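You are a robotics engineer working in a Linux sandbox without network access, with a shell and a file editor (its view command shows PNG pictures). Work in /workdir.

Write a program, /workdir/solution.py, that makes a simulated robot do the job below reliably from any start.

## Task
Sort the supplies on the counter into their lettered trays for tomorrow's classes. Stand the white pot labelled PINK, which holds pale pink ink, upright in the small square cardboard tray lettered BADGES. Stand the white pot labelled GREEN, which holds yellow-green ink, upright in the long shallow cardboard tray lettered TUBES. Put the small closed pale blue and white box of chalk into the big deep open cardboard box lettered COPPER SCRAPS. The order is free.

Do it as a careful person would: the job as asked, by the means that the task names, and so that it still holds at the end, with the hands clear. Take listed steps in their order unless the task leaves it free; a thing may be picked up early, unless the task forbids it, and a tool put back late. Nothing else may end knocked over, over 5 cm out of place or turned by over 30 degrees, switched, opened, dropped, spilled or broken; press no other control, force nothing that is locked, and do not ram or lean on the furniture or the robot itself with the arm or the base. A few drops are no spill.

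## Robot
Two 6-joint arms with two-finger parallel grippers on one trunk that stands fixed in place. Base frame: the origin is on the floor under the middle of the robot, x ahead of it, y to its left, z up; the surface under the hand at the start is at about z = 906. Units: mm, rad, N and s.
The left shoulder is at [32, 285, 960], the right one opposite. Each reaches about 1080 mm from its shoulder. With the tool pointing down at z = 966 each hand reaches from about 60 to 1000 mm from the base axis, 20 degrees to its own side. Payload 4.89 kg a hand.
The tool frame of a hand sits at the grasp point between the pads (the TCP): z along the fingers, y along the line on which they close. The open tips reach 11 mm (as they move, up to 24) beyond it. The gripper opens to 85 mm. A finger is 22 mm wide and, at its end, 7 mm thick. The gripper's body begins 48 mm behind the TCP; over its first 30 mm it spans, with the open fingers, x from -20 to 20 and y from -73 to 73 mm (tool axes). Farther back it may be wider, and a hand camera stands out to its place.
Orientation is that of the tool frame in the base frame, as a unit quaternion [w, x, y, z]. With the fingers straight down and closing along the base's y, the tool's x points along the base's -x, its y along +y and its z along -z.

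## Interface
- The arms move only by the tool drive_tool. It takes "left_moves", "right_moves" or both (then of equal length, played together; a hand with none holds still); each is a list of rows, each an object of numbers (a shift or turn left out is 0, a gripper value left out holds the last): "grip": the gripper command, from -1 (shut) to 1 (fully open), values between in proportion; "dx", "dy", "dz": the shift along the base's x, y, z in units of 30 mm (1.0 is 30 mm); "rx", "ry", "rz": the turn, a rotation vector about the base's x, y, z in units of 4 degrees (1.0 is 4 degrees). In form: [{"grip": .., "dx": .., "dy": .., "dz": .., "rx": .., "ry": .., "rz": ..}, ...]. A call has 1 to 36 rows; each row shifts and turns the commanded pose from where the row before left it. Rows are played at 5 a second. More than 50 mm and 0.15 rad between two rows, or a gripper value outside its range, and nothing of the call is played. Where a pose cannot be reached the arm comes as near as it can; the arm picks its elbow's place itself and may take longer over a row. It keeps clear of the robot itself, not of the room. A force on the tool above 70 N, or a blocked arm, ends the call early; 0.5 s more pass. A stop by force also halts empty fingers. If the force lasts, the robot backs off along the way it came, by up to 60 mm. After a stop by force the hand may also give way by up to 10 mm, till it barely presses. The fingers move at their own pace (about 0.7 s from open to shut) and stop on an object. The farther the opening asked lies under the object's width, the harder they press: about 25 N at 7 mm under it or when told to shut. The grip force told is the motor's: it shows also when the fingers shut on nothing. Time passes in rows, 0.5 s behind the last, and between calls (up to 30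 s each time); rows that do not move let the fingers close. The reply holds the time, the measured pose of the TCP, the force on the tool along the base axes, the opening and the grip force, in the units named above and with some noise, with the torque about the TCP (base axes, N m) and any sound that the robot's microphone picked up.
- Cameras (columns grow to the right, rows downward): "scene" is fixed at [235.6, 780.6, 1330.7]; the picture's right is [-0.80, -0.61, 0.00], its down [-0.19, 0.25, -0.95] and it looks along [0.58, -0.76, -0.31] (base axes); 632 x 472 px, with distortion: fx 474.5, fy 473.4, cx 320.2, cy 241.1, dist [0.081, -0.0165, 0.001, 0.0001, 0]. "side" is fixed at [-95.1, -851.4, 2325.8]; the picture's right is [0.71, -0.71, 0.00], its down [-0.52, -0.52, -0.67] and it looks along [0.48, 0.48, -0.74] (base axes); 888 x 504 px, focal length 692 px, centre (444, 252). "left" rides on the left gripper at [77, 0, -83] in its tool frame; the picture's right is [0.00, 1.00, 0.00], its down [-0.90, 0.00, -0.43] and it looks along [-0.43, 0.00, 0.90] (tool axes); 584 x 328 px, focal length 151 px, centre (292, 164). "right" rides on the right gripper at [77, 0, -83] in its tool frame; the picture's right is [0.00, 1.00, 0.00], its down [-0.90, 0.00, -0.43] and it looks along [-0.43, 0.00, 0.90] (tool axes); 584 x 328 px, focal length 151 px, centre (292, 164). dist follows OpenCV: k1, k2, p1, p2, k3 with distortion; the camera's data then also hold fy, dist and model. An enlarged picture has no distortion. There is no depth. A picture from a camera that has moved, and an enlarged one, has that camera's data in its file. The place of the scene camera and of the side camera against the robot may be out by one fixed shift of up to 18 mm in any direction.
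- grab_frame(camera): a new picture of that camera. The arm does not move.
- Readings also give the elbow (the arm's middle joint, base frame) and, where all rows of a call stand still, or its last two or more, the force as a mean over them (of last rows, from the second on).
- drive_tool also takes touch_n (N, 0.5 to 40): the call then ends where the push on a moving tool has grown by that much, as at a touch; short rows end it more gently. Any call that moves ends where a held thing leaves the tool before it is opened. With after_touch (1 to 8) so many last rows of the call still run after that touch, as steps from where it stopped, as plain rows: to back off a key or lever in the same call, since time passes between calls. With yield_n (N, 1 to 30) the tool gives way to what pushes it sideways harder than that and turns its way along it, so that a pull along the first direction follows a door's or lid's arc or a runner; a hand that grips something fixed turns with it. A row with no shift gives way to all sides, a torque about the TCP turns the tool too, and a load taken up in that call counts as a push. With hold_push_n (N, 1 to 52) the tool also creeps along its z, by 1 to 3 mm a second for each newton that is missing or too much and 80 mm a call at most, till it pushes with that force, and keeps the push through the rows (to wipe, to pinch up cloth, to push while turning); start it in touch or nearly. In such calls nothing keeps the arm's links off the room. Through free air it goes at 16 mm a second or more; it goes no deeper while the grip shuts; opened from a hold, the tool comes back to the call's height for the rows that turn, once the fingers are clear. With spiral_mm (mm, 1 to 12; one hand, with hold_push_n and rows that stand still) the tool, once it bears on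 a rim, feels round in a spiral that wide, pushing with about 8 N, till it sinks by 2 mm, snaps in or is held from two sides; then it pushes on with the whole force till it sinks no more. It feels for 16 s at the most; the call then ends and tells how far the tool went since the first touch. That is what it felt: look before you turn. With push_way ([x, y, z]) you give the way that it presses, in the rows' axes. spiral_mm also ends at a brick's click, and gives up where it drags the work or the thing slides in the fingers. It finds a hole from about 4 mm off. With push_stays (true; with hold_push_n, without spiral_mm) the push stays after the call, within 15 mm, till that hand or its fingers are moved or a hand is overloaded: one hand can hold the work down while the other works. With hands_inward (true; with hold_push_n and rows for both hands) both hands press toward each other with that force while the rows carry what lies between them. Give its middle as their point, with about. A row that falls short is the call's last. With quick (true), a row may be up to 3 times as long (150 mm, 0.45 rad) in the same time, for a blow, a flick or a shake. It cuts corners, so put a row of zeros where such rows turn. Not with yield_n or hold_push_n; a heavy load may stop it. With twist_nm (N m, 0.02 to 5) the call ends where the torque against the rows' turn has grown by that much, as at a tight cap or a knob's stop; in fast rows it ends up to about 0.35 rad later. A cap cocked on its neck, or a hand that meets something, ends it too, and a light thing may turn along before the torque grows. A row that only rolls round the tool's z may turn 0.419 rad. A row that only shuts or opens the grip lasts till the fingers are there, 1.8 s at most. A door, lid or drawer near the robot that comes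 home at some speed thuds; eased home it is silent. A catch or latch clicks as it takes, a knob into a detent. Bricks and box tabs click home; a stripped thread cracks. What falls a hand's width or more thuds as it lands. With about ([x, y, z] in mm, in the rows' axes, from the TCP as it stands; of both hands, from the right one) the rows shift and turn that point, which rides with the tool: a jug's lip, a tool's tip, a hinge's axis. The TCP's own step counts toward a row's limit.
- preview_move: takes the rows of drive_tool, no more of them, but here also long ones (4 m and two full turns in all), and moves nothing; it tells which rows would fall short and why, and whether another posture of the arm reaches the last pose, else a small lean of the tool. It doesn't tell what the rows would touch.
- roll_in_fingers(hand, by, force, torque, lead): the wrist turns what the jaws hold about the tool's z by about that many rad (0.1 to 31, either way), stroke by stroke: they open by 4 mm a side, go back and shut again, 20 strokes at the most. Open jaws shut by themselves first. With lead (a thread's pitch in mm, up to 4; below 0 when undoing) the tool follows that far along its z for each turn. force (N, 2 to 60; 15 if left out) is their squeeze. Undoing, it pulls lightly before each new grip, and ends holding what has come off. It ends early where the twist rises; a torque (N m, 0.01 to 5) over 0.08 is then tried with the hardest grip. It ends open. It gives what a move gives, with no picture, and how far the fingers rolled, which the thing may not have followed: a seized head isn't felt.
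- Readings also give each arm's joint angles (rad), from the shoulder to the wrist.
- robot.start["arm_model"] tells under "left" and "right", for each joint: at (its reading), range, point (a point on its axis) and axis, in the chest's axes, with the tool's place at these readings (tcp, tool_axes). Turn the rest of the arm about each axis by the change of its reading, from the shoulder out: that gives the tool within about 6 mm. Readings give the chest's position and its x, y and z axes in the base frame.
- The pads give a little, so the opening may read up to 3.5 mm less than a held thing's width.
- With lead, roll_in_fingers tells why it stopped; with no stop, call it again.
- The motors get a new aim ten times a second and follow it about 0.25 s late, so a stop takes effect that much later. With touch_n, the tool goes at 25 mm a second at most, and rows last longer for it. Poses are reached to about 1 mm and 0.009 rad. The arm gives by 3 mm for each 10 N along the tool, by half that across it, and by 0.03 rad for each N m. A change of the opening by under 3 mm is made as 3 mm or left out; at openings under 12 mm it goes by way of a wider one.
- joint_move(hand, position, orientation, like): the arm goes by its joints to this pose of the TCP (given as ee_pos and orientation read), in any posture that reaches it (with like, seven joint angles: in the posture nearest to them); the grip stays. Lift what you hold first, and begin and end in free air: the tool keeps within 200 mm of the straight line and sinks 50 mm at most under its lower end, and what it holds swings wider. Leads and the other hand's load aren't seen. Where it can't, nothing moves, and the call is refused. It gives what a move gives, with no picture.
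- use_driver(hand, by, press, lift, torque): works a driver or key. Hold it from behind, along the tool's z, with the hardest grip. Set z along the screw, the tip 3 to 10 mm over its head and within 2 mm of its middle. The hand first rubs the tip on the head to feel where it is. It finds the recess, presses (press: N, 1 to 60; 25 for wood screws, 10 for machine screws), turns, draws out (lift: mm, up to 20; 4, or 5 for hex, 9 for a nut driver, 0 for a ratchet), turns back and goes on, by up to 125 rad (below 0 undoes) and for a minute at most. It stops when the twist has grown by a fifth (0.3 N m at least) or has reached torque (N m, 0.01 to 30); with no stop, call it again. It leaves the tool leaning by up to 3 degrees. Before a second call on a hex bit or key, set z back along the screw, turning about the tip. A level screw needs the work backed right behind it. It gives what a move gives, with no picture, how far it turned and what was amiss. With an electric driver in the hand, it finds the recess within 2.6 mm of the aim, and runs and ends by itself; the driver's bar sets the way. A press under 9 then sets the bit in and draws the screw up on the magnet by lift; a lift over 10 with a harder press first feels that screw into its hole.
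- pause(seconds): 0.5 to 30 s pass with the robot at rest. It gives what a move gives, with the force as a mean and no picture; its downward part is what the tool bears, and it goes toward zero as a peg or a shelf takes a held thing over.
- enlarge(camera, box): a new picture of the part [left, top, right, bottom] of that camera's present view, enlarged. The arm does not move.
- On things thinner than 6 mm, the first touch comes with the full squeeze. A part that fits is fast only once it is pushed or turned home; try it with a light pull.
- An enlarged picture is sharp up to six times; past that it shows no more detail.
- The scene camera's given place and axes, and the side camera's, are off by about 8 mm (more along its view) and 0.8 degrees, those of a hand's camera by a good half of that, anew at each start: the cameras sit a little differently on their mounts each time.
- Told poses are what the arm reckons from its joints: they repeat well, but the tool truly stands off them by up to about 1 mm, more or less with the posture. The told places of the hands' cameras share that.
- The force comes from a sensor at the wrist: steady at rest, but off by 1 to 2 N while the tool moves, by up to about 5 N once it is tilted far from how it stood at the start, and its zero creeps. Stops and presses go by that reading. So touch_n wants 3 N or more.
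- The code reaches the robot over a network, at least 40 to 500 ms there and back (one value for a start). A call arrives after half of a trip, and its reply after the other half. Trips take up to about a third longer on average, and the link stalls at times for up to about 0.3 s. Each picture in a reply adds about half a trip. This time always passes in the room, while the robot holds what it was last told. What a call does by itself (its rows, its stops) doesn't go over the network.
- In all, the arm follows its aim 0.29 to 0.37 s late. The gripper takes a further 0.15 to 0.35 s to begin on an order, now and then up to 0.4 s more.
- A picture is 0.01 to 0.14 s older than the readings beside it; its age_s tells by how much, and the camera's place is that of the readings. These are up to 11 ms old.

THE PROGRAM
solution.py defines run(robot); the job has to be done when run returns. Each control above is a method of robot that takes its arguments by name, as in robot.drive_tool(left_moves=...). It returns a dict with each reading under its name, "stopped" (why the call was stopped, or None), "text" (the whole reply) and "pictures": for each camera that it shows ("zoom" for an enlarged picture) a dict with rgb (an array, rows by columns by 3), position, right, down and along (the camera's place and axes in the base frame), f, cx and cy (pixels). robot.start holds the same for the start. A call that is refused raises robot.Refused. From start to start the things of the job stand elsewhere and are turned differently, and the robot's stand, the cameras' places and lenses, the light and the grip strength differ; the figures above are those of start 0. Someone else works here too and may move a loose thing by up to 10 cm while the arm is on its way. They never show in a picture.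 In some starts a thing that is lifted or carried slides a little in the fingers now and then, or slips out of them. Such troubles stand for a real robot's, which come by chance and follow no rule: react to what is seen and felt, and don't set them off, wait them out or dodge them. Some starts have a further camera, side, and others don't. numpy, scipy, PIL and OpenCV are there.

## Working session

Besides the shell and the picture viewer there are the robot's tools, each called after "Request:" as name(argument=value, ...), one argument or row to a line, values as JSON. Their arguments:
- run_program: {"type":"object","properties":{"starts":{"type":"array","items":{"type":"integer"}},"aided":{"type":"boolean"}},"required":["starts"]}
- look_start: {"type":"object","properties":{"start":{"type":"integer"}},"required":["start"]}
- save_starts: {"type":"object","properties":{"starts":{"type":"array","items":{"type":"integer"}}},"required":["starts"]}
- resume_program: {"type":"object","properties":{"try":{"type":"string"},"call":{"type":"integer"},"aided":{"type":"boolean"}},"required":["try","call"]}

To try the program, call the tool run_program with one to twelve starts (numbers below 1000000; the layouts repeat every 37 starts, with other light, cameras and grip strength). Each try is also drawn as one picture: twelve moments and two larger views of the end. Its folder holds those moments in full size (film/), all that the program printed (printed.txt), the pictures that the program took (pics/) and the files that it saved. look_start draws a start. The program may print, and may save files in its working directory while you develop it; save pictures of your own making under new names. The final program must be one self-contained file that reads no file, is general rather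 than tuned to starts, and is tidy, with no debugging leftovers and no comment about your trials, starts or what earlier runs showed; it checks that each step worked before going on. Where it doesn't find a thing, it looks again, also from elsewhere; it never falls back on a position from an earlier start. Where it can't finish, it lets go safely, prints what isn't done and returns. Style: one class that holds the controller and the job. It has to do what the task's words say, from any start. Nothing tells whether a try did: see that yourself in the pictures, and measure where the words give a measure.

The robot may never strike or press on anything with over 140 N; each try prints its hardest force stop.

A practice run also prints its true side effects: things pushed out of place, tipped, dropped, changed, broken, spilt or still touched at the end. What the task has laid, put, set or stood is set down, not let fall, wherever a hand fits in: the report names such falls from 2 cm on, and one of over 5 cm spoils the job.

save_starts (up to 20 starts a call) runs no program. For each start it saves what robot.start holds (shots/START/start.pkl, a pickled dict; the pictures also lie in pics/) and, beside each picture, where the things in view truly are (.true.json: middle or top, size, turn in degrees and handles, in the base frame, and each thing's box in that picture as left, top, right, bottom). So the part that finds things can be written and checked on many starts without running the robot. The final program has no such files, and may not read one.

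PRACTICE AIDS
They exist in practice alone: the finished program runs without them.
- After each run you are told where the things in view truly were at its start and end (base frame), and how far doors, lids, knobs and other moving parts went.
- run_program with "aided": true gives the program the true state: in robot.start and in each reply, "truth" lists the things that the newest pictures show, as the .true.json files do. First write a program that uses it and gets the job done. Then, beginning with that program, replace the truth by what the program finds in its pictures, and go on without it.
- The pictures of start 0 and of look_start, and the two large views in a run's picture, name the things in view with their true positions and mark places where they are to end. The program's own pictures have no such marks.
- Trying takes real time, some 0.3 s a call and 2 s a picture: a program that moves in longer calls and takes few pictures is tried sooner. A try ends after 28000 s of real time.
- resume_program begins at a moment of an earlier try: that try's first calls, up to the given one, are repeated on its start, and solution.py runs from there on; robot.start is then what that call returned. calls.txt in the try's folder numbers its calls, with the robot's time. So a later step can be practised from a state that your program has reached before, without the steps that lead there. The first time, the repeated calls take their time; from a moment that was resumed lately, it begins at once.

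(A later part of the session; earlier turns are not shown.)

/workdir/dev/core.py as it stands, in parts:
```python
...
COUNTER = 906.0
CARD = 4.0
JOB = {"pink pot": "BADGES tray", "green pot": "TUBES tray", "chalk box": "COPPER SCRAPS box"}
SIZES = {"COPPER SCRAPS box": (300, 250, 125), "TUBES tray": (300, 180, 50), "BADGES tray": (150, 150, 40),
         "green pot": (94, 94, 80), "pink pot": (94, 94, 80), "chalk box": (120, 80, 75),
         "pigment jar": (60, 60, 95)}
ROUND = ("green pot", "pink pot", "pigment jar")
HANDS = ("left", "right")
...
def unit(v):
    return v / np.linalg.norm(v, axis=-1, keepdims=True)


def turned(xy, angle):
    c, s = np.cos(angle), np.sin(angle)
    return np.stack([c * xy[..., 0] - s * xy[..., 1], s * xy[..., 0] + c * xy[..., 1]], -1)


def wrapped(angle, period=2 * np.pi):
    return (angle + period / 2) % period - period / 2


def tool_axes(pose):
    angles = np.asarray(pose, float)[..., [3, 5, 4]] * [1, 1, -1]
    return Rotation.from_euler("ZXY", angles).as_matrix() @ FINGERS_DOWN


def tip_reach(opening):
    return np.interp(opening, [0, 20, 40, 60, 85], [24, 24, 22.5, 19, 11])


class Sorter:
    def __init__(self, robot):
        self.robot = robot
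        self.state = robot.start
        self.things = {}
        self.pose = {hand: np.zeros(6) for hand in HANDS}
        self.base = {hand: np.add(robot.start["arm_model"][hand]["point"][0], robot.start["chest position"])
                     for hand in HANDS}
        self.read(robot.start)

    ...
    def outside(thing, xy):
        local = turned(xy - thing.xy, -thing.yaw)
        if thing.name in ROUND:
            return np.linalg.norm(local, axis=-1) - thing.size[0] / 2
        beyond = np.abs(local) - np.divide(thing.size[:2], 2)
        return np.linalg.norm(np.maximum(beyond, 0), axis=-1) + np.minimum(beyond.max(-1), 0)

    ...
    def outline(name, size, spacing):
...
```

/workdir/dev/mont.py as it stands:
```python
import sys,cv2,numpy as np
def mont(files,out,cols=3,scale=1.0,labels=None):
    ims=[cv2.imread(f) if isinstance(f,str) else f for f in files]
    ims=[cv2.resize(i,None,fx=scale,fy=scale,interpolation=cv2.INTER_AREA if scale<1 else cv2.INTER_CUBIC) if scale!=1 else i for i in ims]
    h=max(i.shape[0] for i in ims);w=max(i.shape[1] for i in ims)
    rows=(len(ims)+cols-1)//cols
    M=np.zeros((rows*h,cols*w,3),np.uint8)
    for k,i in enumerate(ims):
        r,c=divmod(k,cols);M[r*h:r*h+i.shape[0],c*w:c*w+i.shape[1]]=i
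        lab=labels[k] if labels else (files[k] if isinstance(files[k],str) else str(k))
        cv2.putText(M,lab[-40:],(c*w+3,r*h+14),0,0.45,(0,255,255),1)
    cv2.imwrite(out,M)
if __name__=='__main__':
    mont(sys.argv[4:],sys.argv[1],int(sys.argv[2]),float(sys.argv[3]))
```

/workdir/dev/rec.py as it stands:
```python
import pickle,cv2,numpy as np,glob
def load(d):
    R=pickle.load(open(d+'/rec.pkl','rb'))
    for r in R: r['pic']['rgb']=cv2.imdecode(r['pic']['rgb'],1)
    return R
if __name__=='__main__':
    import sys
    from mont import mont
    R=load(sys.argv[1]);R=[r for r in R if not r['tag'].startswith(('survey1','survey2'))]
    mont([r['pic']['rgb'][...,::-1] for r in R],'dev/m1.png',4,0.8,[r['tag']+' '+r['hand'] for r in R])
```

```bash
cd /workdir; cat > dev/percep.py <<'E'
from core import *
from scipy.optimize import least_squares

MAP_STEP = 3.0
MAP = np.stack(np.meshgrid(np.arange(550, 1270, MAP_STEP), np.arange(-690, 570, MAP_STEP), indexing="ij"), -1)
INK_DEPTH = 30.0
FM = dict(far=-11.0, tip=11.0, top=(10.3, 9.3), half=42.5)

class Eyes(Sorter):
    def __init__(self):
        self.things = {}
        self.mount = {hand: np.zeros(3) for hand in HANDS}
        self.cast = {}

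    def view_of(self, hand, picture, pose, opening):
        rgb = np.asarray(picture["rgb"], np.float32)
        lab = cv2.cvtColor(cv2.GaussianBlur(rgb / 255, (0, 0), 0.7), cv2.COLOR_RGB2Lab)
        view = SimpleNamespace(hand=hand, pose=pose, opening=opening, f=picture["f"], rgb=picture["rgb"],
                               centre=np.array([picture["cx"], picture["cy"]]) - 0.5,
                               axes=np.array([picture[key] for key in ("right", "down", "along")]),
                               told=np.array(picture["position"], float),
                               slopes=[cv2.Scharr(lab, -1, *order, scale=1 / 32) for order in ((1, 0), (0, 1))])
        view.eye = view.told + self.mount[hand] @ view.axes
        view.free = self.unhidden_pixels(view)
        tone = np.log(cv2.GaussianBlur(rgb, (0, 0), 1.0) + 10) @ np.float32([[1 / 3, 1, -0.5], [1 / 3, 0, 1], [1 / 3, -1, -0.5]])
        ground = self.project(view, self.at_height(MAP[30:180:3, 60:300:3], COUNTER))
        glass = self.sample(tone, ground)[self.sample(view.free, ground) > 0.5]
        glass = glass[(glass[:, 0] > 4) & (np.abs(glass[:, 1]) < 0.3)]
        if len(glass) > 500:
            self.cast.setdefault(hand, np.median(glass, 0))
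        view.tone = tone - self.cast.get(hand, np.float32([5, 0, 0]))
        return view

    @staticmethod
    def at_height(xy, z):
        return np.concatenate([xy, np.broadcast_to(z, xy.shape[:-1])[..., None]], -1)

    @staticmethod
    def project(view, points):
        local = (points - view.eye) @ view.axes.T
        return view.centre + view.f * local[..., :2] / np.maximum(local[..., 2:], 1)

    @staticmethod
    def sample(image, pixels):
        grid = np.clip(pixels, -9, 9999).astype(np.float32).reshape(len(pixels), -1, 2)
        return cv2.remap(image, grid, None, cv2.INTER_LINEAR).reshape(pixels.shape[:-1] + image.shape[2:])

    def unhidden_pixels(self, view):
        tip, half = tip_reach(view.opening), view.opening / 2
        parts = ([(half, tip), (half + 8, tip), (half + 15, tip - 15), (half + 15, tip - 40), (half, tip - 40)],
                 [(half, tip - 38), (half + 20, tip - 36), (48 + half * 0.7, -40 - half / 8), (78, -85), (3, -85)],
                 [(0, -46), (20, -46), (40, -85), (0, -85)])
        free = np.ones(view.slopes[0].shape[:2], np.float32)
        for part, side in itertools.product(parts, (-1, 1)):
            corners = np.array([(x * (11 if z > tip - 35 else 18), y * side, z) for y, z in part for x in (-1, 1)])
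            pixels = self.project(view, view.pose[:3] + corners @ tool_axes(view.pose).T)
            cv2.fillConvexPoly(free, cv2.convexHull(pixels.round().astype(np.int32)), 0)
        return cv2.erode(free, np.ones((7, 7)), borderType=cv2.BORDER_CONSTANT, borderValue=0)

    def edge_normals(self, view, points, tangents):
        along = unit(self.project(view, points + tangents) - self.project(view, points) + 1e-9)
        return turned(along, np.pi / 2)

    def slope(self, view, pixels, directions):
        return sum(self.sample(image, pixels) * directions[..., k:k + 1] for k, image in enumerate(view.slopes))

    def calibrate(self, hand, views):
        edges = []
        for side in (-1, 1):
            y = side * FM['half']
            edges += [(FM['far'], y, z, 0, 0, -side) for z in np.linspace(-24, 5, 12)]
            edges += [(x, y, FM['tip'], -side, 0, 0) for x in np.linspace(-6, 6, 8)]
            edges += [(FM['top'][0], y + side * out, FM['top'][1], 0, -1, 0) for out in np.linspace(1, 6, 6)]
        edges = np.array(edges)
        best = np.zeros(3)
        for step, count in ((0.8, 17), (0.3, 4), (0.1, 4)):
            span = np.arange(-count, count + 1) * step
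            shifts = best + np.array(list(itertools.product(span, span, 2 * span[np.abs(span) < 10])))
            score = 0
            for view in views:
                axes = tool_axes(view.pose)
                points = view.pose[:3] + edges[:, :3] @ axes.T + view.eye - view.told
                normals = self.edge_normals(view, points, edges[:, 3:] @ axes.T)
                rise = self.slope(view, self.project(view, points - (shifts @ view.axes)[:, None]), normals)[..., 0]
                score = score + (rise / (np.abs(rise) + 8)).mean(1)
            best = shifts[np.argmax(score)]
        self.mount[hand] = best
        return score.max() / len(views)

    @staticmethod
    def coloured(name, tone):
        light, warm, green = np.moveaxis(tone, -1, 0)
        if name == "green pot":
            return (warm > 0.3) & (green > 0.21 * warm)
        if name == "pink pot":
            return (warm > 0.07) & (warm < 0.4) & (green < -0.025) & (light > -0.7)
        if name == "chalk box":
            return (warm < 0.07) & (light + 3 * np.maximum(-warm, 0) - 6 * green > 0.17) & (light > -0.7)
        if name == "pigment jar":
            return (warm > 0.5) & (green < -0.02)
        return (warm > 0.5) & (green > 0.03 * warm) & (green < 0.19 * warm)

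    def guesses(self, view, name, size):
        pixels = self.project(view, self.at_height(MAP, COUNTER + size[2]))
        if not hasattr(view, "grain"):
            twice = ((view.slopes[0] + 1j * view.slopes[1]) ** 2).sum(-1)
            twice *= view.free / (np.abs(twice) + 2.0)
            view.grain = cv2.GaussianBlur(np.dstack([twice.real, twice.imag]), (0, 0), 1.0)
        grain = self.sample(view.grain, pixels) @ [1, 1j]
        facing = np.stack([np.cos(np.angle(grain) / 2), np.sin(np.angle(grain) / 2)], -1)
        angle = 2 * np.arctan2(*[(np.gradient(pixels, axis=axis) * facing).sum(-1) for axis in (1, 0)])
        field = [cv2.GaussianBlur(np.float32(np.abs(grain) * wave(angle)), (0, 0), 0.8) for wave in (np.cos, np.sin)]
        depth = 55 if name == "pigment jar" else INK_DEPTH if name in ROUND else 0
        colour = self.sample(self.coloured(name, view.tone) * view.free,
                             self.project(view, self.at_height(MAP, COUNTER + size[2] - depth)))
        points, normals = self.outline(name, size, MAP_STEP)
        middle = int(np.hypot(*size[:2]) / 2 / MAP_STEP) + 2
        yaws = [0.0] if name in ROUND else np.arange(0, np.pi / (1 + (size[0] == size[1])), np.radians(4.5))
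        scores = []
        for yaw in yaws:
            cells = (turned(points, yaw) / MAP_STEP + middle).round().astype(np.int32)
            angle = 2 * (np.arctan2(normals[:, 1], normals[:, 0]) + yaw)
            kernels = np.zeros((3, 2 * middle + 1, 2 * middle + 1), np.float32)
            kernels[:2, cells[:, 0], cells[:, 1]] = np.cos(angle), np.sin(angle)
            cv2.fillConvexPoly(kernels[2], cv2.convexHull(cells[:, ::-1].copy()), 1)
            edge = sum(cv2.filter2D(part, -1, kernel, borderType=cv2.BORDER_CONSTANT) for part, kernel in zip(field, kernels))
            scores.append(edge * (0.1 + cv2.filter2D(colour, -1, kernels[2] / kernels[2].sum(), borderType=cv2.BORDER_CONSTANT)))
        score, turn = np.max(scores, 0), np.argmax(scores, 0)
        for _ in range(4):
            cell = np.unravel_index(score.argmax(), score.shape)
            yield SimpleNamespace(name=name, size=size, xy=MAP[cell], yaw=yaws[turn[cell]], top=COUNTER + size[2])
            score[np.linalg.norm(MAP - MAP[cell], axis=-1) < 20] = -1

    def model_edges(self, view, thing):
        round_ = thing.name in ROUND
        rim, normals = self.outline(thing.name, thing.size, sum(thing.size[:2]) / 32)
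        eye = turned(view.eye[:2] - thing.xy, -thing.yaw)
        upper, lower = (0.86, 1) if thing.name == "pigment jar" else (1, 0.87) if round_ else (1, 1)
        front = ((eye - rim * lower) * normals).sum(1) > (1 - lower) * thing.size[0] / 2 / thing.size[2] * (view.eye[2] - COUNTER) + 10
        tangents = self.at_height(turned(normals, np.pi / 2), 0.0)
        points = [self.at_height(rim * upper, 0.0), self.at_height(rim[front] * lower, -float(thing.size[2]))[::2]]
        tangents = [tangents, tangents[front][::2]]
        if front.any():
            corners = rim if round_ else np.array(list(itertools.product((-0.5, 0.5), repeat=2))) * thing.size[:2]
            bearing = np.angle(((corners - eye) @ [1, 1j]) / (-eye @ [1, 1j]))
            for corner in corners[[bearing.argmin(), bearing.argmax()]]:
                side = np.linspace(np.r_[corner, 0], np.r_[corner * lower, -thing.size[2]], 3 + int(24 * thing.size[2] / sum(thing.size[:2])))
                points.append(side[1:-1])
                tangents.append(unit(np.diff(side, axis=0))[1:])
        return np.vstack(points), np.vstack(tangents)

    def in_sight(self, view, points, name):
        seen = self.sample(view.free, self.project(view, points)) > 0.5
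        for thing in self.things.values():
            if thing.name != name:
                rays = view.eye - points
                share = np.clip((thing.top - points[:, 2]) / np.maximum(rays[:, 2], 1), 0, 1)[:, None] * np.linspace(0, 1, 12)
                depth = self.outside(thing, points[:, None, :2] + share[..., None] * rays[:, None, :2])
                seen &= (depth.min(1) > 0) | (depth.max(1) < 0)
        return seen

    def fit(self, view, guess):
        points, tangents = self.model_edges(view, guess)
        state = np.r_[guess.xy, guess.top, guess.yaw]

        def placed(state, points):
            return np.c_[turned(points[:, :2], state[3]), points[:, 2]] + state[:3]

        seen = self.in_sight(view, placed(state, points), guess.name)
        if seen.mean() < 0.3:
            return None
        points, tangents = points[seen], tangents[seen]
        scale = view.f / np.maximum((placed(state, points) - view.eye) @ view.axes[2], 1)
        steps = np.linspace(-1, 1, 41)
        for reach in (8, 6, 4, 3, 2, 2):
            pixels = self.project(view, placed(state, points))
            normals = self.edge_normals(view, placed(state, points), placed(state * [0, 0, 0, 1], tangents))
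            width = reach * scale + 1.2
            probes = pixels[:, None] + (width[:, None] * steps)[..., None] * normals[:, None]
            across, along = (np.linalg.norm(self.slope(view, probes, way[:, None]), axis=-1)
                             for way in (normals, turned(normals, np.pi / 2)))
            peaks = (across >= np.roll(across, 1, 1)) & (across >= np.roll(across, -1, 1)) & (np.abs(steps) < 1)
            clear = np.maximum(across - 1.5 * along, 0) * peaks
            pick = np.argmax(np.sqrt(clear) * (1 - 0.5 * steps ** 2), 1)
            strength = clear[np.arange(len(pick)), pick]
            weight = strength ** 2 / (strength ** 2 + 0.8 ** 2) / (1 + (2 * steps[pick]) ** 4)
            slopes = np.column_stack([((self.project(view, placed(state + nudge, points)) - pixels) * normals).sum(1)
                                      for nudge in np.eye(4) * 1e-3]) / 1e-3
            stiff = np.array([1e-3, 1e-3, 3.0, 1e9 if guess.name in ROUND else 10.0])
            pull = slopes.T @ (weight * steps[pick] * width) + stiff * [0, 0, guess.top - state[2], 0]
            state = state + np.linalg.solve(slopes.T @ (slopes * weight[:, None]) + np.diag(stiff), pull)
        thing = SimpleNamespace(name=guess.name, size=guess.size, xy=state[:2], top=state[2], yaw=state[3],
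                                edges=weight.mean(), seen=seen.mean(), scale=np.median(scale))
        thing.colour = self.colour_share(view, thing)
        return thing

    def colour_share(self, view, thing):
        rim = turned(self.outline(thing.name, thing.size, 10)[0], thing.yaw)
        depth = 55 if thing.name == "pigment jar" else INK_DEPTH if thing.name in ROUND else 0
        points = self.at_height(thing.xy + np.vstack([rim * k for k in (0.3, 0.55, 0.7, 0.85)]), thing.top - depth)
        rays = view.eye - points
        mouth = points + rays * depth / np.maximum(rays[:, 2:], 1)
        seen = self.in_sight(view, mouth, thing.name)
        if thing.name in JOB:
            seen &= self.outside(thing, mouth[:, :2]) < -4
        hits = self.coloured(thing.name, self.sample(view.tone, self.project(view, points)))
        return hits[seen].sum() / (seen.sum() + 3)

    def find(self, view, name, size):
        fits = [self.fit(view, guess) for guess in self.guesses(view, name, size)]
        return [f for f in fits if f]
E
cat > dev/caltest.py <<'E'
from percep import *
from rec import load
from mont import mont
import glob,pickle,time
np.set_printoptions(suppress=True,linewidth=200,precision=1)
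ims=[]
for d in sorted(glob.glob('runs/004_*')):
    R=load(d);st=pickle.load(open('shots/%s/start.pkl'%d.split('start')[1],'rb'));s0=Sorter(SimpleNamespace(start=st))
    for h in HANDS:
        e=Eyes();out=[]
        V=[e.view_of(h,st['pictures'][h],s0.pose[h],85)]+[e.view_of(h,r['pic'],r['pose'],r['opening']) for r in R if r['hand']==h and (r['tag'] in('survey0.2',) or r['tag'] in('survey0.0','hover chalk box') and r['box'])][:3]
        for v in V:
            t=time.time();sc=e.calibrate(h,[v]);out.append('%s %.2f'%(e.mount[h],sc))
        print(d[9:],h[0],*out,'%.1fs'%(time.time()-t))
        if d.endswith('t5'):
            e.calibrate(h,V)
            for r in [r for r in R if r['hand']==h and r['tag'].startswith(('hover','over'))][-3:]:
                v=e.view_of(h,r['pic'],r['pose'],r['opening']);im=v.rgb[...,::-1].copy();im[v.free<.5,2]=150;ims.append(im)
mont(ims,'dev/m1.png',3,0.7)
E
python3 dev/caltest.py
```

```text
start0 l [ 5.7 -2.5  5. ] 0.47 [-7.1  4.8 17.6] 0.18 [ 6.3 -2.7  4.6] 0.51 [11.  -6.5 -8.8] 0.44 0.3s
start0 r [-0.8 -2.3 -4. ] 0.66 [ -2.5   1.1 -18. ] 0.25 [-0.5 -2.  -4. ] 0.52 0.3s
start1 l [ 0.8  2.3 -1. ] 0.68 [ 0.1  2.3 -2.6] 0.27 [ 1.   2.5 -0.8] 0.59 [ 0.6  1.9 -1.6] 0.62 0.3s
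start1 r [-0.1 -2.4  1.4] 0.61 [ 0.2  1.5 -5. ] 0.24 [-0.2 -2.4  1.2] 0.59 0.2s
start10 l [1.1 1.5 4.2] 0.46 [-4.8  2.8 -7.2] 0.19 [ 0.8 -0.3  3.8] 0.45 [ 1.6 -0.1  4.6] 0.39 0.3s
start10 r [-0.2 -2.3  2.6] 0.46 [ 1.5  3.2 -0.2] 0.24 [ 0.  -2.5  2.8] 0.55 0.3s
start13 l [ 2.5 -7.2 -2.4] 0.40 [ -6.   -5.5 -17.8] 0.21 [ 2.  -8.6 -1.8] 0.59 [ 1.8 -8.3 -1.4] 0.51 0.3s
start13 r [ 0.1 -1.6 -4.4] 0.50 [  4.1  -2.7 -18.6] 0.23 [ 0.3  0.1 -5.6] 0.70 0.3s
start14 l [5.6 2.4 3.4] 0.50 [-10.    7.3  18.2] 0.23 [5.5 2.8 2.4] 0.57 [5.3 2.7 3.2] 0.55 0.2s
start14 r [-1.7 -1.2 -0.4] 0.55 [ 0.2  3.5 -2. ] 0.24 [-2.  -1.1 -0.2] 0.50 0.2s
start18 l [-2.  -0.6 -3.8] 0.41 [ -7.3  -1.6 -19.8] 0.24 [-1.8  1.1 -3.8] 0.60 [-2.2  0.1 -4. ] 0.41 0.2s
start18 r [ 5.8 -1.1 -2.4] 0.61 [ 5.4  2.5 -9. ] 0.23 [ 5.2 -1.  -3.4] 0.49 0.2s
start2 l [-0.4 -3.1 -0.4] 0.42 [-4.6 -2.  -8.6] 0.20 [-0.4 -3.5  0.4] 0.55 [-0.6 -3.3 -0.4] 0.40 0.2s
start2 r [ 1.6  2.8 -3.2] 0.66 [ 1.5  2.8 -3.2] 0.41 [ 2.1  2.4 -2.6] 0.56 0.2s
start5 l [ 5.6  1.7 10.4] 0.44 [-6.8  4.9 10. ] 0.24 [ 5.9  1.9 10.4] 0.60 [ 5.9  1.9 11. ] 0.52 0.3s
start5 r [ 4.6 -0.1  1.6] 0.66 [ 5.3  3.4 -0.4] 0.25 [ 4.3 -1.   1.4] 0.54 0.2s
start8 l [0.1 3.  6. ] 0.45 [-0.4  4.2  4.8] 0.27 [-1.1  1.1  9. ] 0.63 [-0.4  1.1  9. ] 0.60 0.2s
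start8 r [-0.9  1.  -8. ] 0.64 [ -0.7   3.3 -12. ] 0.30 [-1.5  0.7 -7.8] 0.60 0.2s
start9 l [ 0.9  1.8 -1.6] 0.49 [ -4.1   2.4 -12.6] 0.24 [ 0.5  2.4 -2. ] 0.57 [ 0.2  1.8 -2.6] 0.49 0.3s
start9 r [ 3.  -0.1 -1. ] 0.50 [ 4.2  2.3 -2.8] 0.27 [ 3.1 -1.  -0.8] 0.51 0.3s
```

```bash
cd /workdir; cat > dev/dettest.py <<'E'
from percep import *
from rec import load
import glob,pickle,time,sys
from multiprocessing import Pool
cv2.setNumThreads(1)
def one(d):
    R=load(d);st=pickle.load(open('shots/%s/start.pkl'%d.split('start')[1],'rb'));s0=Sorter(SimpleNamespace(start=st))
    e=Eyes();out=[]
    for h in HANDS:
        V=[e.view_of(h,r['pic'],r['pose'],r['opening']) for r in R if r['hand']==h and (r['tag'] in('survey0.2',) or r['tag'] in('survey0.0','hover chalk box') and r['box'])][:3]+[e.view_of(h,st['pictures'][h],s0.pose[h],85)]
        e.calibrate(h,V)
    for i,r in enumerate(R):
        if r['tag'].startswith(('survey1','survey2')):continue
        v=e.view_of(r['hand'],r['pic'],r['pose'],r['opening']);e.things=r['truth']
        for n,t in r['truth'].items():
            t0=time.time();F=e.find(v,n,SIZES[n]);dt=time.time()-t0
            g=SimpleNamespace(**vars(t));g.top=float(g.top)
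            out.append(dict(d=d,i=i,tag=r['tag'],zoom=bool(r['box']),hand=r['hand'],name=n,truth=t,fits=F,track=e.fit(v,g),dt=dt,pose=r['pose']))
    return out
if __name__=='__main__':
    with Pool(2) as p: O=sum(p.map(one,sorted(glob.glob('runs/004_*'))),[])
    pickle.dump(O,open('dev/det.pkl','wb'))
E
cat > dev/detstat.py <<'E'
import pickle,numpy as np,collections
from core import *
np.set_printoptions(suppress=True,linewidth=200,precision=2)
O=pickle.load(open('dev/det.pkl','rb'))
def err(f,t): 
    return np.linalg.norm(f.xy-t.xy), 0 if t.name in ROUND else abs(np.degrees(wrapped(f.yaw-t.yaw,np.pi/(1+(t.size[0]==t.size[1])))))
P=lambda v,q=[0,5,50,95,100]:np.percentile(v,q) if len(v) else None
for n in SIZES:
    o=[x for x in O if x['name']==n];good=[];bad=[]
    for x in o:
        for f in x['fits']:
            e=err(f,x['truth']);(good if e[0]<22 and e[1]<8 else bad).append(f)
    print(n,'dt',np.mean([x['dt'] for x in o]).round(2))
    print('  good edges',P([f.edges for f in good]),'col',P([f.colour for f in good]))
    print('  worst bad',[(round(f.edges,2),round(f.colour,2),round(f.seen,2)) for f in sorted(bad,key=lambda f:-f.edges*(f.colour>.3))[:7]].__repr__().replace('np.float64',''))
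    for tag in('survey0.0','survey3.0','hover '+n,'after '+n,'over','hover'):
        oo=[x for x in o if x['tag'].startswith(tag) and x['track'] and x['track'].seen>.45]
        if not oo or tag=='over' and n in JOB:continue
        hit=np.mean([any(np.linalg.norm(f.xy-x['track'].xy)<6 for f in x['fits']) for x in oo])
        print('   %-16s n%3d hit %.2f'%(tag,len(oo),hit),'err',P([err(x['track'],x['truth'])[0] for x in oo],[50,95,100]),'yaw',P([err(x['track'],x['truth'])[1] for x in oo],[50,100]),'edges',P([x['track'].edges for x in oo],[0,5,50]),'col',P([x['track'].colour for x in oo],[0,5,50]))
E
time python3 dev/dettest.py; python3 dev/detstat.py
```

```text
COPPER SCRAPS box dt 0.94
  good edges [0.28 0.37 0.7  0.91 0.99] col [0.37 0.67 0.93 0.99 0.99]
  worst bad [((0.88), (0.96), (0.41)), ((0.87), (0.84), (0.6)), ((0.85), (0.98), (0.44)), ((0.85), (0.31), (0.5)), ((0.84), (0.81), (0.53)), ((0.84), (0.88), (0.51)), ((0.81), (0.78), (0.53))]
   survey0.0        n 31 hit 0.97 err [ 5.81 10.13 12.19] yaw [0.47 2.14] edges [0.64 0.65 0.76] col [0.95 0.96 0.97]
   survey3.0        n 31 hit 1.00 err [ 5.45  9.85 12.87] yaw [0.39 1.26] edges [0.62 0.63 0.78] col [0.76 0.76 0.8 ]
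   over             n  8 hit 0.88 err [3.11 6.31 7.25] yaw [0.42 0.95] edges [0.75 0.77 0.81] col [0.4  0.42 0.55]
   hover            n  8 hit 0.62 err [3.36 3.78 3.84] yaw [0.38 1.66] edges [0.78 0.79 0.85] col [0.31 0.42 0.68]
TUBES tray dt 0.84
  good edges [0.32 0.45 0.69 0.89 0.98] col [0.54 0.68 0.84 0.99 0.99]
  worst bad [((0.86), (0.73), (0.51)), ((0.82), (0.75), (0.55)), ((0.8), (0.87), (0.51)), ((0.79), (0.74), (0.52)), ((0.79), (0.86), (0.5)), ((0.78), (0.66), (0.49)), ((0.78), (0.77), (0.34))]
   survey0.0        n 40 hit 0.85 err [ 5.8   9.87 11.6 ] yaw [0.38 1.45] edges [0.52 0.61 0.75] col [0.96 0.98 0.99]
   survey3.0        n 40 hit 0.78 err [ 5.55 10.01 11.99] yaw [0.39 1.29] edges [0.56 0.6  0.77] col [0.57 0.65 0.76]
   over             n 16 hit 0.88 err [2.64 6.51 9.16] yaw [0.49 1.33] edges [0.6  0.68 0.82] col [0.53 0.59 0.73]
   hover            n 25 hit 0.76 err [2.39 7.06 9.05] yaw [0.38 1.44] edges [0.57 0.6  0.8 ] col [0.64 0.7  0.83]
BADGES tray dt 0.55
  good edges [0.37 0.47 0.73 0.89 0.98] col [0.29 0.48 0.96 0.99 0.99]
  worst bad [((0.93), (0.62), (0.52)), ((0.87), (0.73), (0.35)), ((0.86), (0.9), (0.3)), ((0.82), (0.62), (0.34)), ((0.81), (0.94), (0.34)), ((0.79), (0.57), (0.64)), ((0.78), (0.69), (0.62))]
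   survey0.0        n 40 hit 1.00 err [4.26 7.09 9.29] yaw [0.7 2.6] edges [0.66 0.68 0.79] col [0.9  0.93 0.99]
   survey3.0        n 40 hit 0.05 err [ 4.23  8.76 12.92] yaw [0.72 2.78] edges [0.57 0.62 0.7 ] col [0.18 0.32 0.43]
   over             n 12 hit 0.75 err [1.83 5.24 5.25] yaw [0.51 1.72] edges [0.56 0.57 0.85] col [0.26 0.28 0.82]
   hover            n 37 hit 0.62 err [ 2.73  7.05 10.29] yaw [0.37 2.81] edges [0.44 0.64 0.76] col [0.3  0.36 0.51]
green pot dt 0.1
  good edges [0.15 0.2  0.65 0.88 0.97] col [0.   0.15 0.76 0.97 0.97]
  worst bad [((0.64), (0.65), (0.92)), ((0.58), (0.67), (0.6)), ((0.56), (0.92), (0.62)), ((0.49), (0.4), (0.99)), ((0.49), (0.49), (1.0)), ((0.48), (0.38), (0.44)), ((0.48), (0.53), (1.0))]
   survey0.0        n 30 hit 1.00 err [ 3.54 13.41 14.86] yaw [0. 0.] edges [0.62 0.65 0.8 ] col [0.44 0.62 0.96]
   survey3.0        n 39 hit 0.31 err [ 6.12 13.18 13.87] yaw [0. 0.] edges [0.57 0.65 0.79] col [0.   0.09 0.81]
   hover green pot  n 12 hit 1.00 err [1.85 2.65 2.9 ] yaw [0. 0.] edges [0.8  0.83 0.89] col [0.91 0.92 0.95]
   after green pot  n 10 hit 1.00 err [1.26 2.51 2.73] yaw [0. 0.] edges [0.81 0.83 0.91] col [0.88 0.91 0.94]
   hover            n 25 hit 0.64 err [ 2.29  7.83 27.49] yaw [0. 0.] edges [0.56 0.66 0.87] col [0.   0.   0.93]
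pink pot dt 0.12
  good edges [0.17 0.23 0.61 0.9  0.98] col [0.   0.57 0.9  0.97 0.97]
  worst bad [((0.6), (0.61), (0.55)), ((0.6), (0.66), (0.56)), ((0.58), (0.65), (0.62)), ((0.55), (0.65), (0.86)), ((0.54), (0.33), (0.62)), ((0.54), (0.57), (0.69)), ((0.53), (0.91), (0.58))]
   survey0.0        n 34 hit 1.00 err [3.37 6.73 9.7 ] yaw [0. 0.] edges [0.68 0.74 0.82] col [0.86 0.94 0.96]
   survey3.0        n 40 hit 0.45 err [ 4.53 10.92 11.64] yaw [0. 0.] edges [0.52 0.62 0.75] col [0.49 0.88 0.94]
   hover pink pot   n 11 hit 1.00 err [1.39 2.09 2.14] yaw [0. 0.] edges [0.84 0.84 0.89] col [0.7  0.74 0.87]
   after pink pot   n 10 hit 1.00 err [1.2  2.69 2.81] yaw [0. 0.] edges [0.86 0.89 0.95] col [0.34 0.34 0.79]
   hover            n 33 hit 0.88 err [2.07 8.24 9.13] yaw [0. 0.] edges [0.64 0.71 0.83] col [0.   0.   0.88]
chalk box dt 0.78
  good edges [0.26 0.38 0.72 0.97 0.99] col [0.78 0.86 0.98 0.98 0.98]
  worst bad [((0.78), (0.72), (0.33)), ((0.72), (0.89), (0.79)), ((0.72), (0.93), (0.71)), ((0.72), (0.87), (0.76)), ((0.69), (0.93), (0.73)), ((0.69), (0.98), (0.84)), ((0.68), (0.78), (0.42))]
   survey0.0        n 37 hit 0.97 err [2.85 5.99 6.26] yaw [0.39 1.53] edges [0.67 0.72 0.88] col [0.95 0.98 0.98]
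   survey3.0        n 31 hit 0.26 err [ 3.75 11.   11.98] yaw [0.56 5.41] edges [0.64 0.71 0.83] col [0.82 0.85 0.97]
   hover chalk box  n 22 hit 0.95 err [ 1.2   6.17 10.1 ] yaw [0.42 2.74] edges [0.72 0.81 0.95] col [0.87 0.87 0.95]
   after chalk box  n 10 hit 0.90 err [1.61 3.27 3.49] yaw [0.4  0.99] edges [0.62 0.63 0.99] col [0.92 0.92 0.98]
   hover            n 30 hit 0.93 err [ 1.16  4.82 10.1 ] yaw [0.4  2.74] edges [0.72 0.83 0.94] col [0.83 0.87 0.97]
pigment jar dt 0.1
  good edges [0.11 0.18 0.56 0.7  0.75] col [0.   0.4  0.79 0.96 0.96]
  worst bad [((0.48), (0.45), (0.64)), ((0.46), (0.52), (0.58)), ((0.46), (0.49), (0.71)), ((0.45), (0.48), (0.79)), ((0.45), (0.51), (0.72)), ((0.45), (0.48), (0.69)), ((0.45), (0.69), (0.38))]
   survey0.0        n 30 hit 0.97 err [ 2.79  9.53 12.27] yaw [0. 0.] edges [0.41 0.42 0.59] col [0.4  0.47 0.59]
   survey3.0        n 30 hit 0.93 err [ 2.72  9.27 11.39] yaw [0. 0.] edges [0.43 0.44 0.59] col [0.48 0.48 0.61]
   over             n  1 hit 1.00 err [0.12 0.12 0.12] yaw [0. 0.] edges [0.55 0.55 0.55] col [0.93 0.93 0.93]
   hover            n 15 hit 0.87 err [ 2.29 11.8  12.57] yaw [0. 0.] edges [0.57 0.6  0.68] col [0.31 0.32 0.73]
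real	8m0.019s
user	14m8.289s
sys	0m4.271s
```

```bash
cd /workdir; cat > dev/ba.py <<'E'
from percep import *
from rec import load
import glob,pickle,time,sys
np.set_printoptions(suppress=True,linewidth=200,precision=2)
G=np.stack(np.meshgrid(np.arange(580,1250,1.),np.arange(-620,320,1.),indexing='ij'),-1)
sift=cv2.SIFT_create(3000,contrastThreshold=0.012)
def cam(v,m): return v.told+m[:3]@v.axes0, Rotation.from_rotvec(np.radians(m[3:])).as_matrix()@v.axes0
def ground(v,m,px):
    o,A=cam(v,m);d=np.c_[(px-v.centre)/v.f,np.ones(len(px))]@A;return o[:2]+d[:,:2]*(906-o[2])/d[:,2:]
res={}
for d in sorted(glob.glob('runs/004_*')):
    R=load(d);st=pickle.load(open('shots/%s/start.pkl'%d.split('start')[1],'rb'));s0=Sorter(SimpleNamespace(start=st));e=Eyes()
    for h in HANDS:
        V=[e.view_of(h,r['pic'],r['pose'],r['opening']) for r in R if r['hand']==h and (r['tag'] in('survey0.2',) or r['tag'] in('hover chalk box',) and r['box'])][:3]+[e.view_of(h,st['pictures'][h],s0.pose[h],85)]
        e.calibrate(h,V);m=np.r_[e.mount[h],0,0,0]
        W=[]
        for r in R:
            if r['hand']!=h:continue
            v=e.view_of(h,r['pic'],r['pose'],r['opening']);v.axes0=v.axes;e.things=r['truth']
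            px=e.project(v,e.at_height(G,906.));im=e.sample(cv2.cvtColor(v.rgb,cv2.COLOR_RGB2GRAY),px)
            k=sift.detect(im,None);k=list({p.pt:p for p in k}.values())
            if not k: continue
            X=np.array([[580+p.pt[1],-620+p.pt[0],906] for p in k]);j=r['truth']['pigment jar'].xy
            ok=e.in_sight(v,X,'')&(X[:,0]>j[0]-95)&(X[:,0]<j[0]+440)&(X[:,1]<j[1]+15)&(X[:,1]>j[1]-780)&((X-v.eye)@v.axes[2]/v.f<2.6)
            for t in e.things.values(): ok&=e.outside(t,X[:,:2])>12
            k=[p for p,o in zip(k,ok) if o and p.size<14]
            for p in k:p.angle=0
            if len(k)<8:continue
            k,ds=sift.compute(im,k);X=np.array([[580+p.pt[1]-.25,-620+p.pt[0]-.25,906] for p in k]);W.append((v,X,e.project(v,X),ds))
        M=[]
        for a,b in itertools.combinations(W,2):
            if np.linalg.norm(a[0].eye-b[0].eye)<30:continue
            ms=[(x.queryIdx,x.trainIdx) for x,y in cv2.BFMatcher().knnMatch(a[3],b[3],2) if x.distance<.75*y.distance and np.linalg.norm(a[1][x.queryIdx]-b[1][x.trainIdx])<14]
            if len(ms)>3:
                i,j=np.array(ms).T;M.append((a[0],a[2][i],b[0],b[2][j],1/np.sqrt(max(len(i),10)/10)))
        f=lambda m:np.concatenate([((ground(a,m,p)-ground(b,m,q))*w).ravel() for a,p,b,q,w in M])
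        o=least_squares(f,m,loss='cauchy',f_scale=.5);sd=np.sqrt(np.diag(np.linalg.inv(o.jac.T@o.jac)))*.5
        for v in V: v.axes0=v.axes;v.told,v.axes=cam(v,o.x);v.eye=v.told
        f0=e.mount[h].copy();e.calibrate(h,V);off=e.mount[h]@V[0].axes@tool_axes(V[0].pose)
        print(d[9:],h[0],len(o.fun)//2,'ba',o.x,'sd',sd[:3].max().round(1),'fing',f0,'left over in tool',off);res[d,h]=o.x
pickle.dump(res,open('dev/ba.pkl','wb'))
E
time python3 dev/ba.py
```

```text
start0 l 499 ba [ 4.83 -3.6   4.44  0.15 -0.48  0.66] sd 0.1 fing [ 6.  -3.   4.4] left over in tool [-0.36 -0.5   0.5 ]
start0 r 509 ba [-0.16 -0.82 -5.84 -0.33  0.35  0.15] sd 0.3 fing [-0.5 -2.2 -3.8] left over in tool [-0.04  0.19  1.75]
start1 l 655 ba [ 1.16  1.18 -1.34 -0.16  0.39 -0.34] sd 0.1 fing [ 0.7  2.  -1.4] left over in tool [-1.01  0.69 -0.69]
start1 r 545 ba [-0.49 -1.84  0.66 -0.35  0.09  0.54] sd 0.1 fing [-0.1 -2.4  1.4] left over in tool [-0.44  0.1   0.24]
start10 l 439 ba [ 1.6  -0.15  2.86  0.15  0.44  0.45] sd 0.1 fing [1.3 0.  4. ] left over in tool [-0.25  0.19  0.99]
start10 r 802 ba [ 0.5  -1.85  1.35  0.01  0.47  0.26] sd 0.1 fing [-0.1 -2.4  2.6] left over in tool [-0.07  0.09  1.3 ]
start13 l 779 ba [ 1.63 -7.52 -3.06 -0.24 -0.42 -0.22] sd 0.2 fing [ 1.8 -8.2 -1.6] left over in tool [-0.16 -0.39  0.81]
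start13 r 1315 ba [ 0.29 -0.04 -6.02 -0.17 -0.15 -0.51] sd 0.2 fing [ 0.2 -0.2 -5.6] left over in tool [-0.62  0.09  0.15]
start14 l 160 ba [ 3.92  1.85 -0.34  0.38  0.02  0.05] sd 0.9 fing [5.4 2.7 3. ] left over in tool [-1.66  1.5   3.2 ]
start14 r 792 ba [-1.63 -0.59 -1.49 -0.11  0.03  0.1 ] sd 0.1 fing [-1.8 -1.1 -0.2] left over in tool [-0.16 -0.2   1.03]
start18 l 504 ba [-3.36  1.2  -5.55 -0.11 -0.6  -0.04] sd 0.1 fing [-2.   0.6 -4.6] left over in tool [-0.43  0.11  0.68]
start18 r 592 ba [ 5.93 -0.84 -3.69 -0.09 -0.06  0.  ] sd 0.2 fing [ 5.6 -1.1 -3. ] left over in tool [-0.17 -0.5   0.58]
start2 l 200 ba [-0.4  -3.17 -2.36  0.02  0.1   0.49] sd 0.6 fing [-0.4 -3.1  0. ] left over in tool [-0.77 -0.21  2.07]
start2 r 1262 ba [ 1.69  3.19 -3.82 -0.09  0.02 -0.01] sd 0.1 fing [ 1.9  3.  -3. ] left over in tool [-0.16  0.3   0.81]
start5 l 662 ba [ 4.73  0.89 10.84  0.07 -0.37  0.08] sd 0.1 fing [ 5.8  1.9 11. ] left over in tool [-0.81  0.4  -0.39]
start5 r 1594 ba [ 4.36  0.35  0.3  -0.17 -0.04  0.11] sd 0.1 fing [ 4.4 -0.6  1.4] left over in tool [ 0.03 -0.1   1.12]
start8 l 312 ba [-0.5   0.51  8.16  0.22 -0.06  0.05] sd 0.2 fing [-0.5  1.1  8.8] left over in tool [-0.61 -0.2   0.81]
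start8 r 1434 ba [-1.72  1.06 -8.53 -0.03 -0.34 -0.42] sd 0.1 fing [-1.2  0.7 -7.8] left over in tool [-0.16  0.11  1.03]
start9 l 196 ba [ 0.42  2.69 -1.34  0.08 -0.06 -0.21] sd 0.4 fing [ 0.5  2.1 -2. ] left over in tool [ 0.98  0.1  -0.2 ]
start9 r 422 ba [ 2.5  -0.29 -2.19 -0.28 -0.22  0.26] sd 0.2 fing [ 3.  -0.6 -0.8] left over in tool [-0.88 -0.2   0.69]
real	2m20.077s
user	2m19.068s
sys	0m18.087s
```

```bash
cd /workdir; ls dev runs; cat > dev/bad.py <<'E'
import pickle,numpy as np
from core import *
O=pickle.load(open('dev/det.pkl','rb'))
for x in O:
    if x['name']=='chalk box' and x['tag']=='hover chalk box' and x['track']:
        f=x['track'];t=x['truth']
        print(x['d'][9:],x['i'],'zoom' if x['zoom'] else 'full','pitch %.2f'%x['pose'][4],'err along/across',turned(f.xy-t.xy,-t.yaw).round(1),'dz %.1f'%(f.top-t.top),'dyaw %.1f'%np.degrees(f.yaw-t.yaw),'edges %.2f seen %.2f'%(f.edges,f.seen))
E
python3 dev/bad.py
```

```text
dev:
aided.py
ba.pkl
ba.py
caltest.py
col.py
core.py
det.pkl
detstat.py
dettest.py
fing.py
hood.py
m1.png
m2.png
m3.png
mont.py
percep.py
plantest.py
rec.py
summ.py
tri.py

runs:
002_start4
003_start3
004_start0
004_start1
004_start10
004_start13
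004_start14
004_start18
004_start2
004_start5
004_start8
004_start9
start0 22 full pitch -0.63 err along/across [-1.5  0.1] dz -0.2 dyaw -1.2 edges 0.99 seen 0.74
start0 23 zoom pitch -0.63 err along/across [-1.4  0. ] dz -0.7 dyaw -1.1 edges 0.99 seen 0.71
start1 23 full pitch 0.63 err along/across [ 2.1 -0.1] dz -0.1 dyaw 0.5 edges 0.87 seen 1.00
start1 24 zoom pitch 0.63 err along/across [ 1.3 -0.2] dz 0.1 dyaw 0.5 edges 0.92 seen 0.70
start10 23 full pitch -0.48 err along/across [-0.6  1.1] dz -0.9 dyaw -1.2 edges 0.95 seen 0.77
start10 24 zoom pitch -0.48 err along/across [-0.6  1.1] dz -2.1 dyaw -1.0 edges 0.97 seen 0.77
start13 34 full pitch 0.62 err along/across [ 1.4 -0.5] dz -2.1 dyaw -0.4 edges 0.93 seen 1.00
start13 35 zoom pitch 0.62 err along/across [ 1.1 -0.6] dz -2.1 dyaw -0.4 edges 0.93 seen 0.75
start14 22 full pitch 0.63 err along/across [0.6 0.2] dz -1.1 dyaw 0.2 edges 0.93 seen 1.00
start14 23 zoom pitch 0.63 err along/across [0.1 0.2] dz -1.2 dyaw 0.3 edges 0.90 seen 0.57
start18 23 full pitch -0.63 err along/across [ 0.4 -0.8] dz -0.4 dyaw 0.7 edges 0.97 seen 0.68
start18 24 zoom pitch -0.63 err along/across [ 0.5 -0.9] dz -1.3 dyaw 0.6 edges 0.99 seen 0.68
start2 22 full pitch 0.63 err along/across [ 3.5 -5.3] dz -1.6 dyaw 0.3 edges 0.81 seen 0.88
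start2 23 zoom pitch 0.63 err along/across [ 7.5 -6.8] dz -2.7 dyaw -2.7 edges 0.72 seen 0.89
start2 24 full pitch 0.63 err along/across [-1.4  0.1] dz -2.0 dyaw -0.4 edges 0.94 seen 1.00
start2 25 zoom pitch 0.63 err along/across [-1.   0.1] dz -1.8 dyaw -0.3 edges 0.94 seen 0.73
start5 23 full pitch -0.63 err along/across [ 0.5 -0.3] dz -0.8 dyaw -0.2 edges 0.98 seen 0.74
start5 24 zoom pitch -0.63 err along/across [ 0.5 -0.2] dz -1.3 dyaw -0.2 edges 0.98 seen 0.71
start8 15 full pitch -0.63 err along/across [-0.4 -0.3] dz -0.8 dyaw 0.2 edges 0.97 seen 0.74
start8 16 zoom pitch -0.63 err along/across [-0.4 -0.4] dz -1.4 dyaw 0.3 edges 0.99 seen 0.71
start9 22 full pitch 0.63 err along/across [-1.   0.7] dz -0.7 dyaw 0.4 edges 0.96 seen 1.00
start9 23 zoom pitch 0.63 err along/across [-0.7  0.6] dz -0.8 dyaw 0.5 edges 0.98 seen 0.70
```

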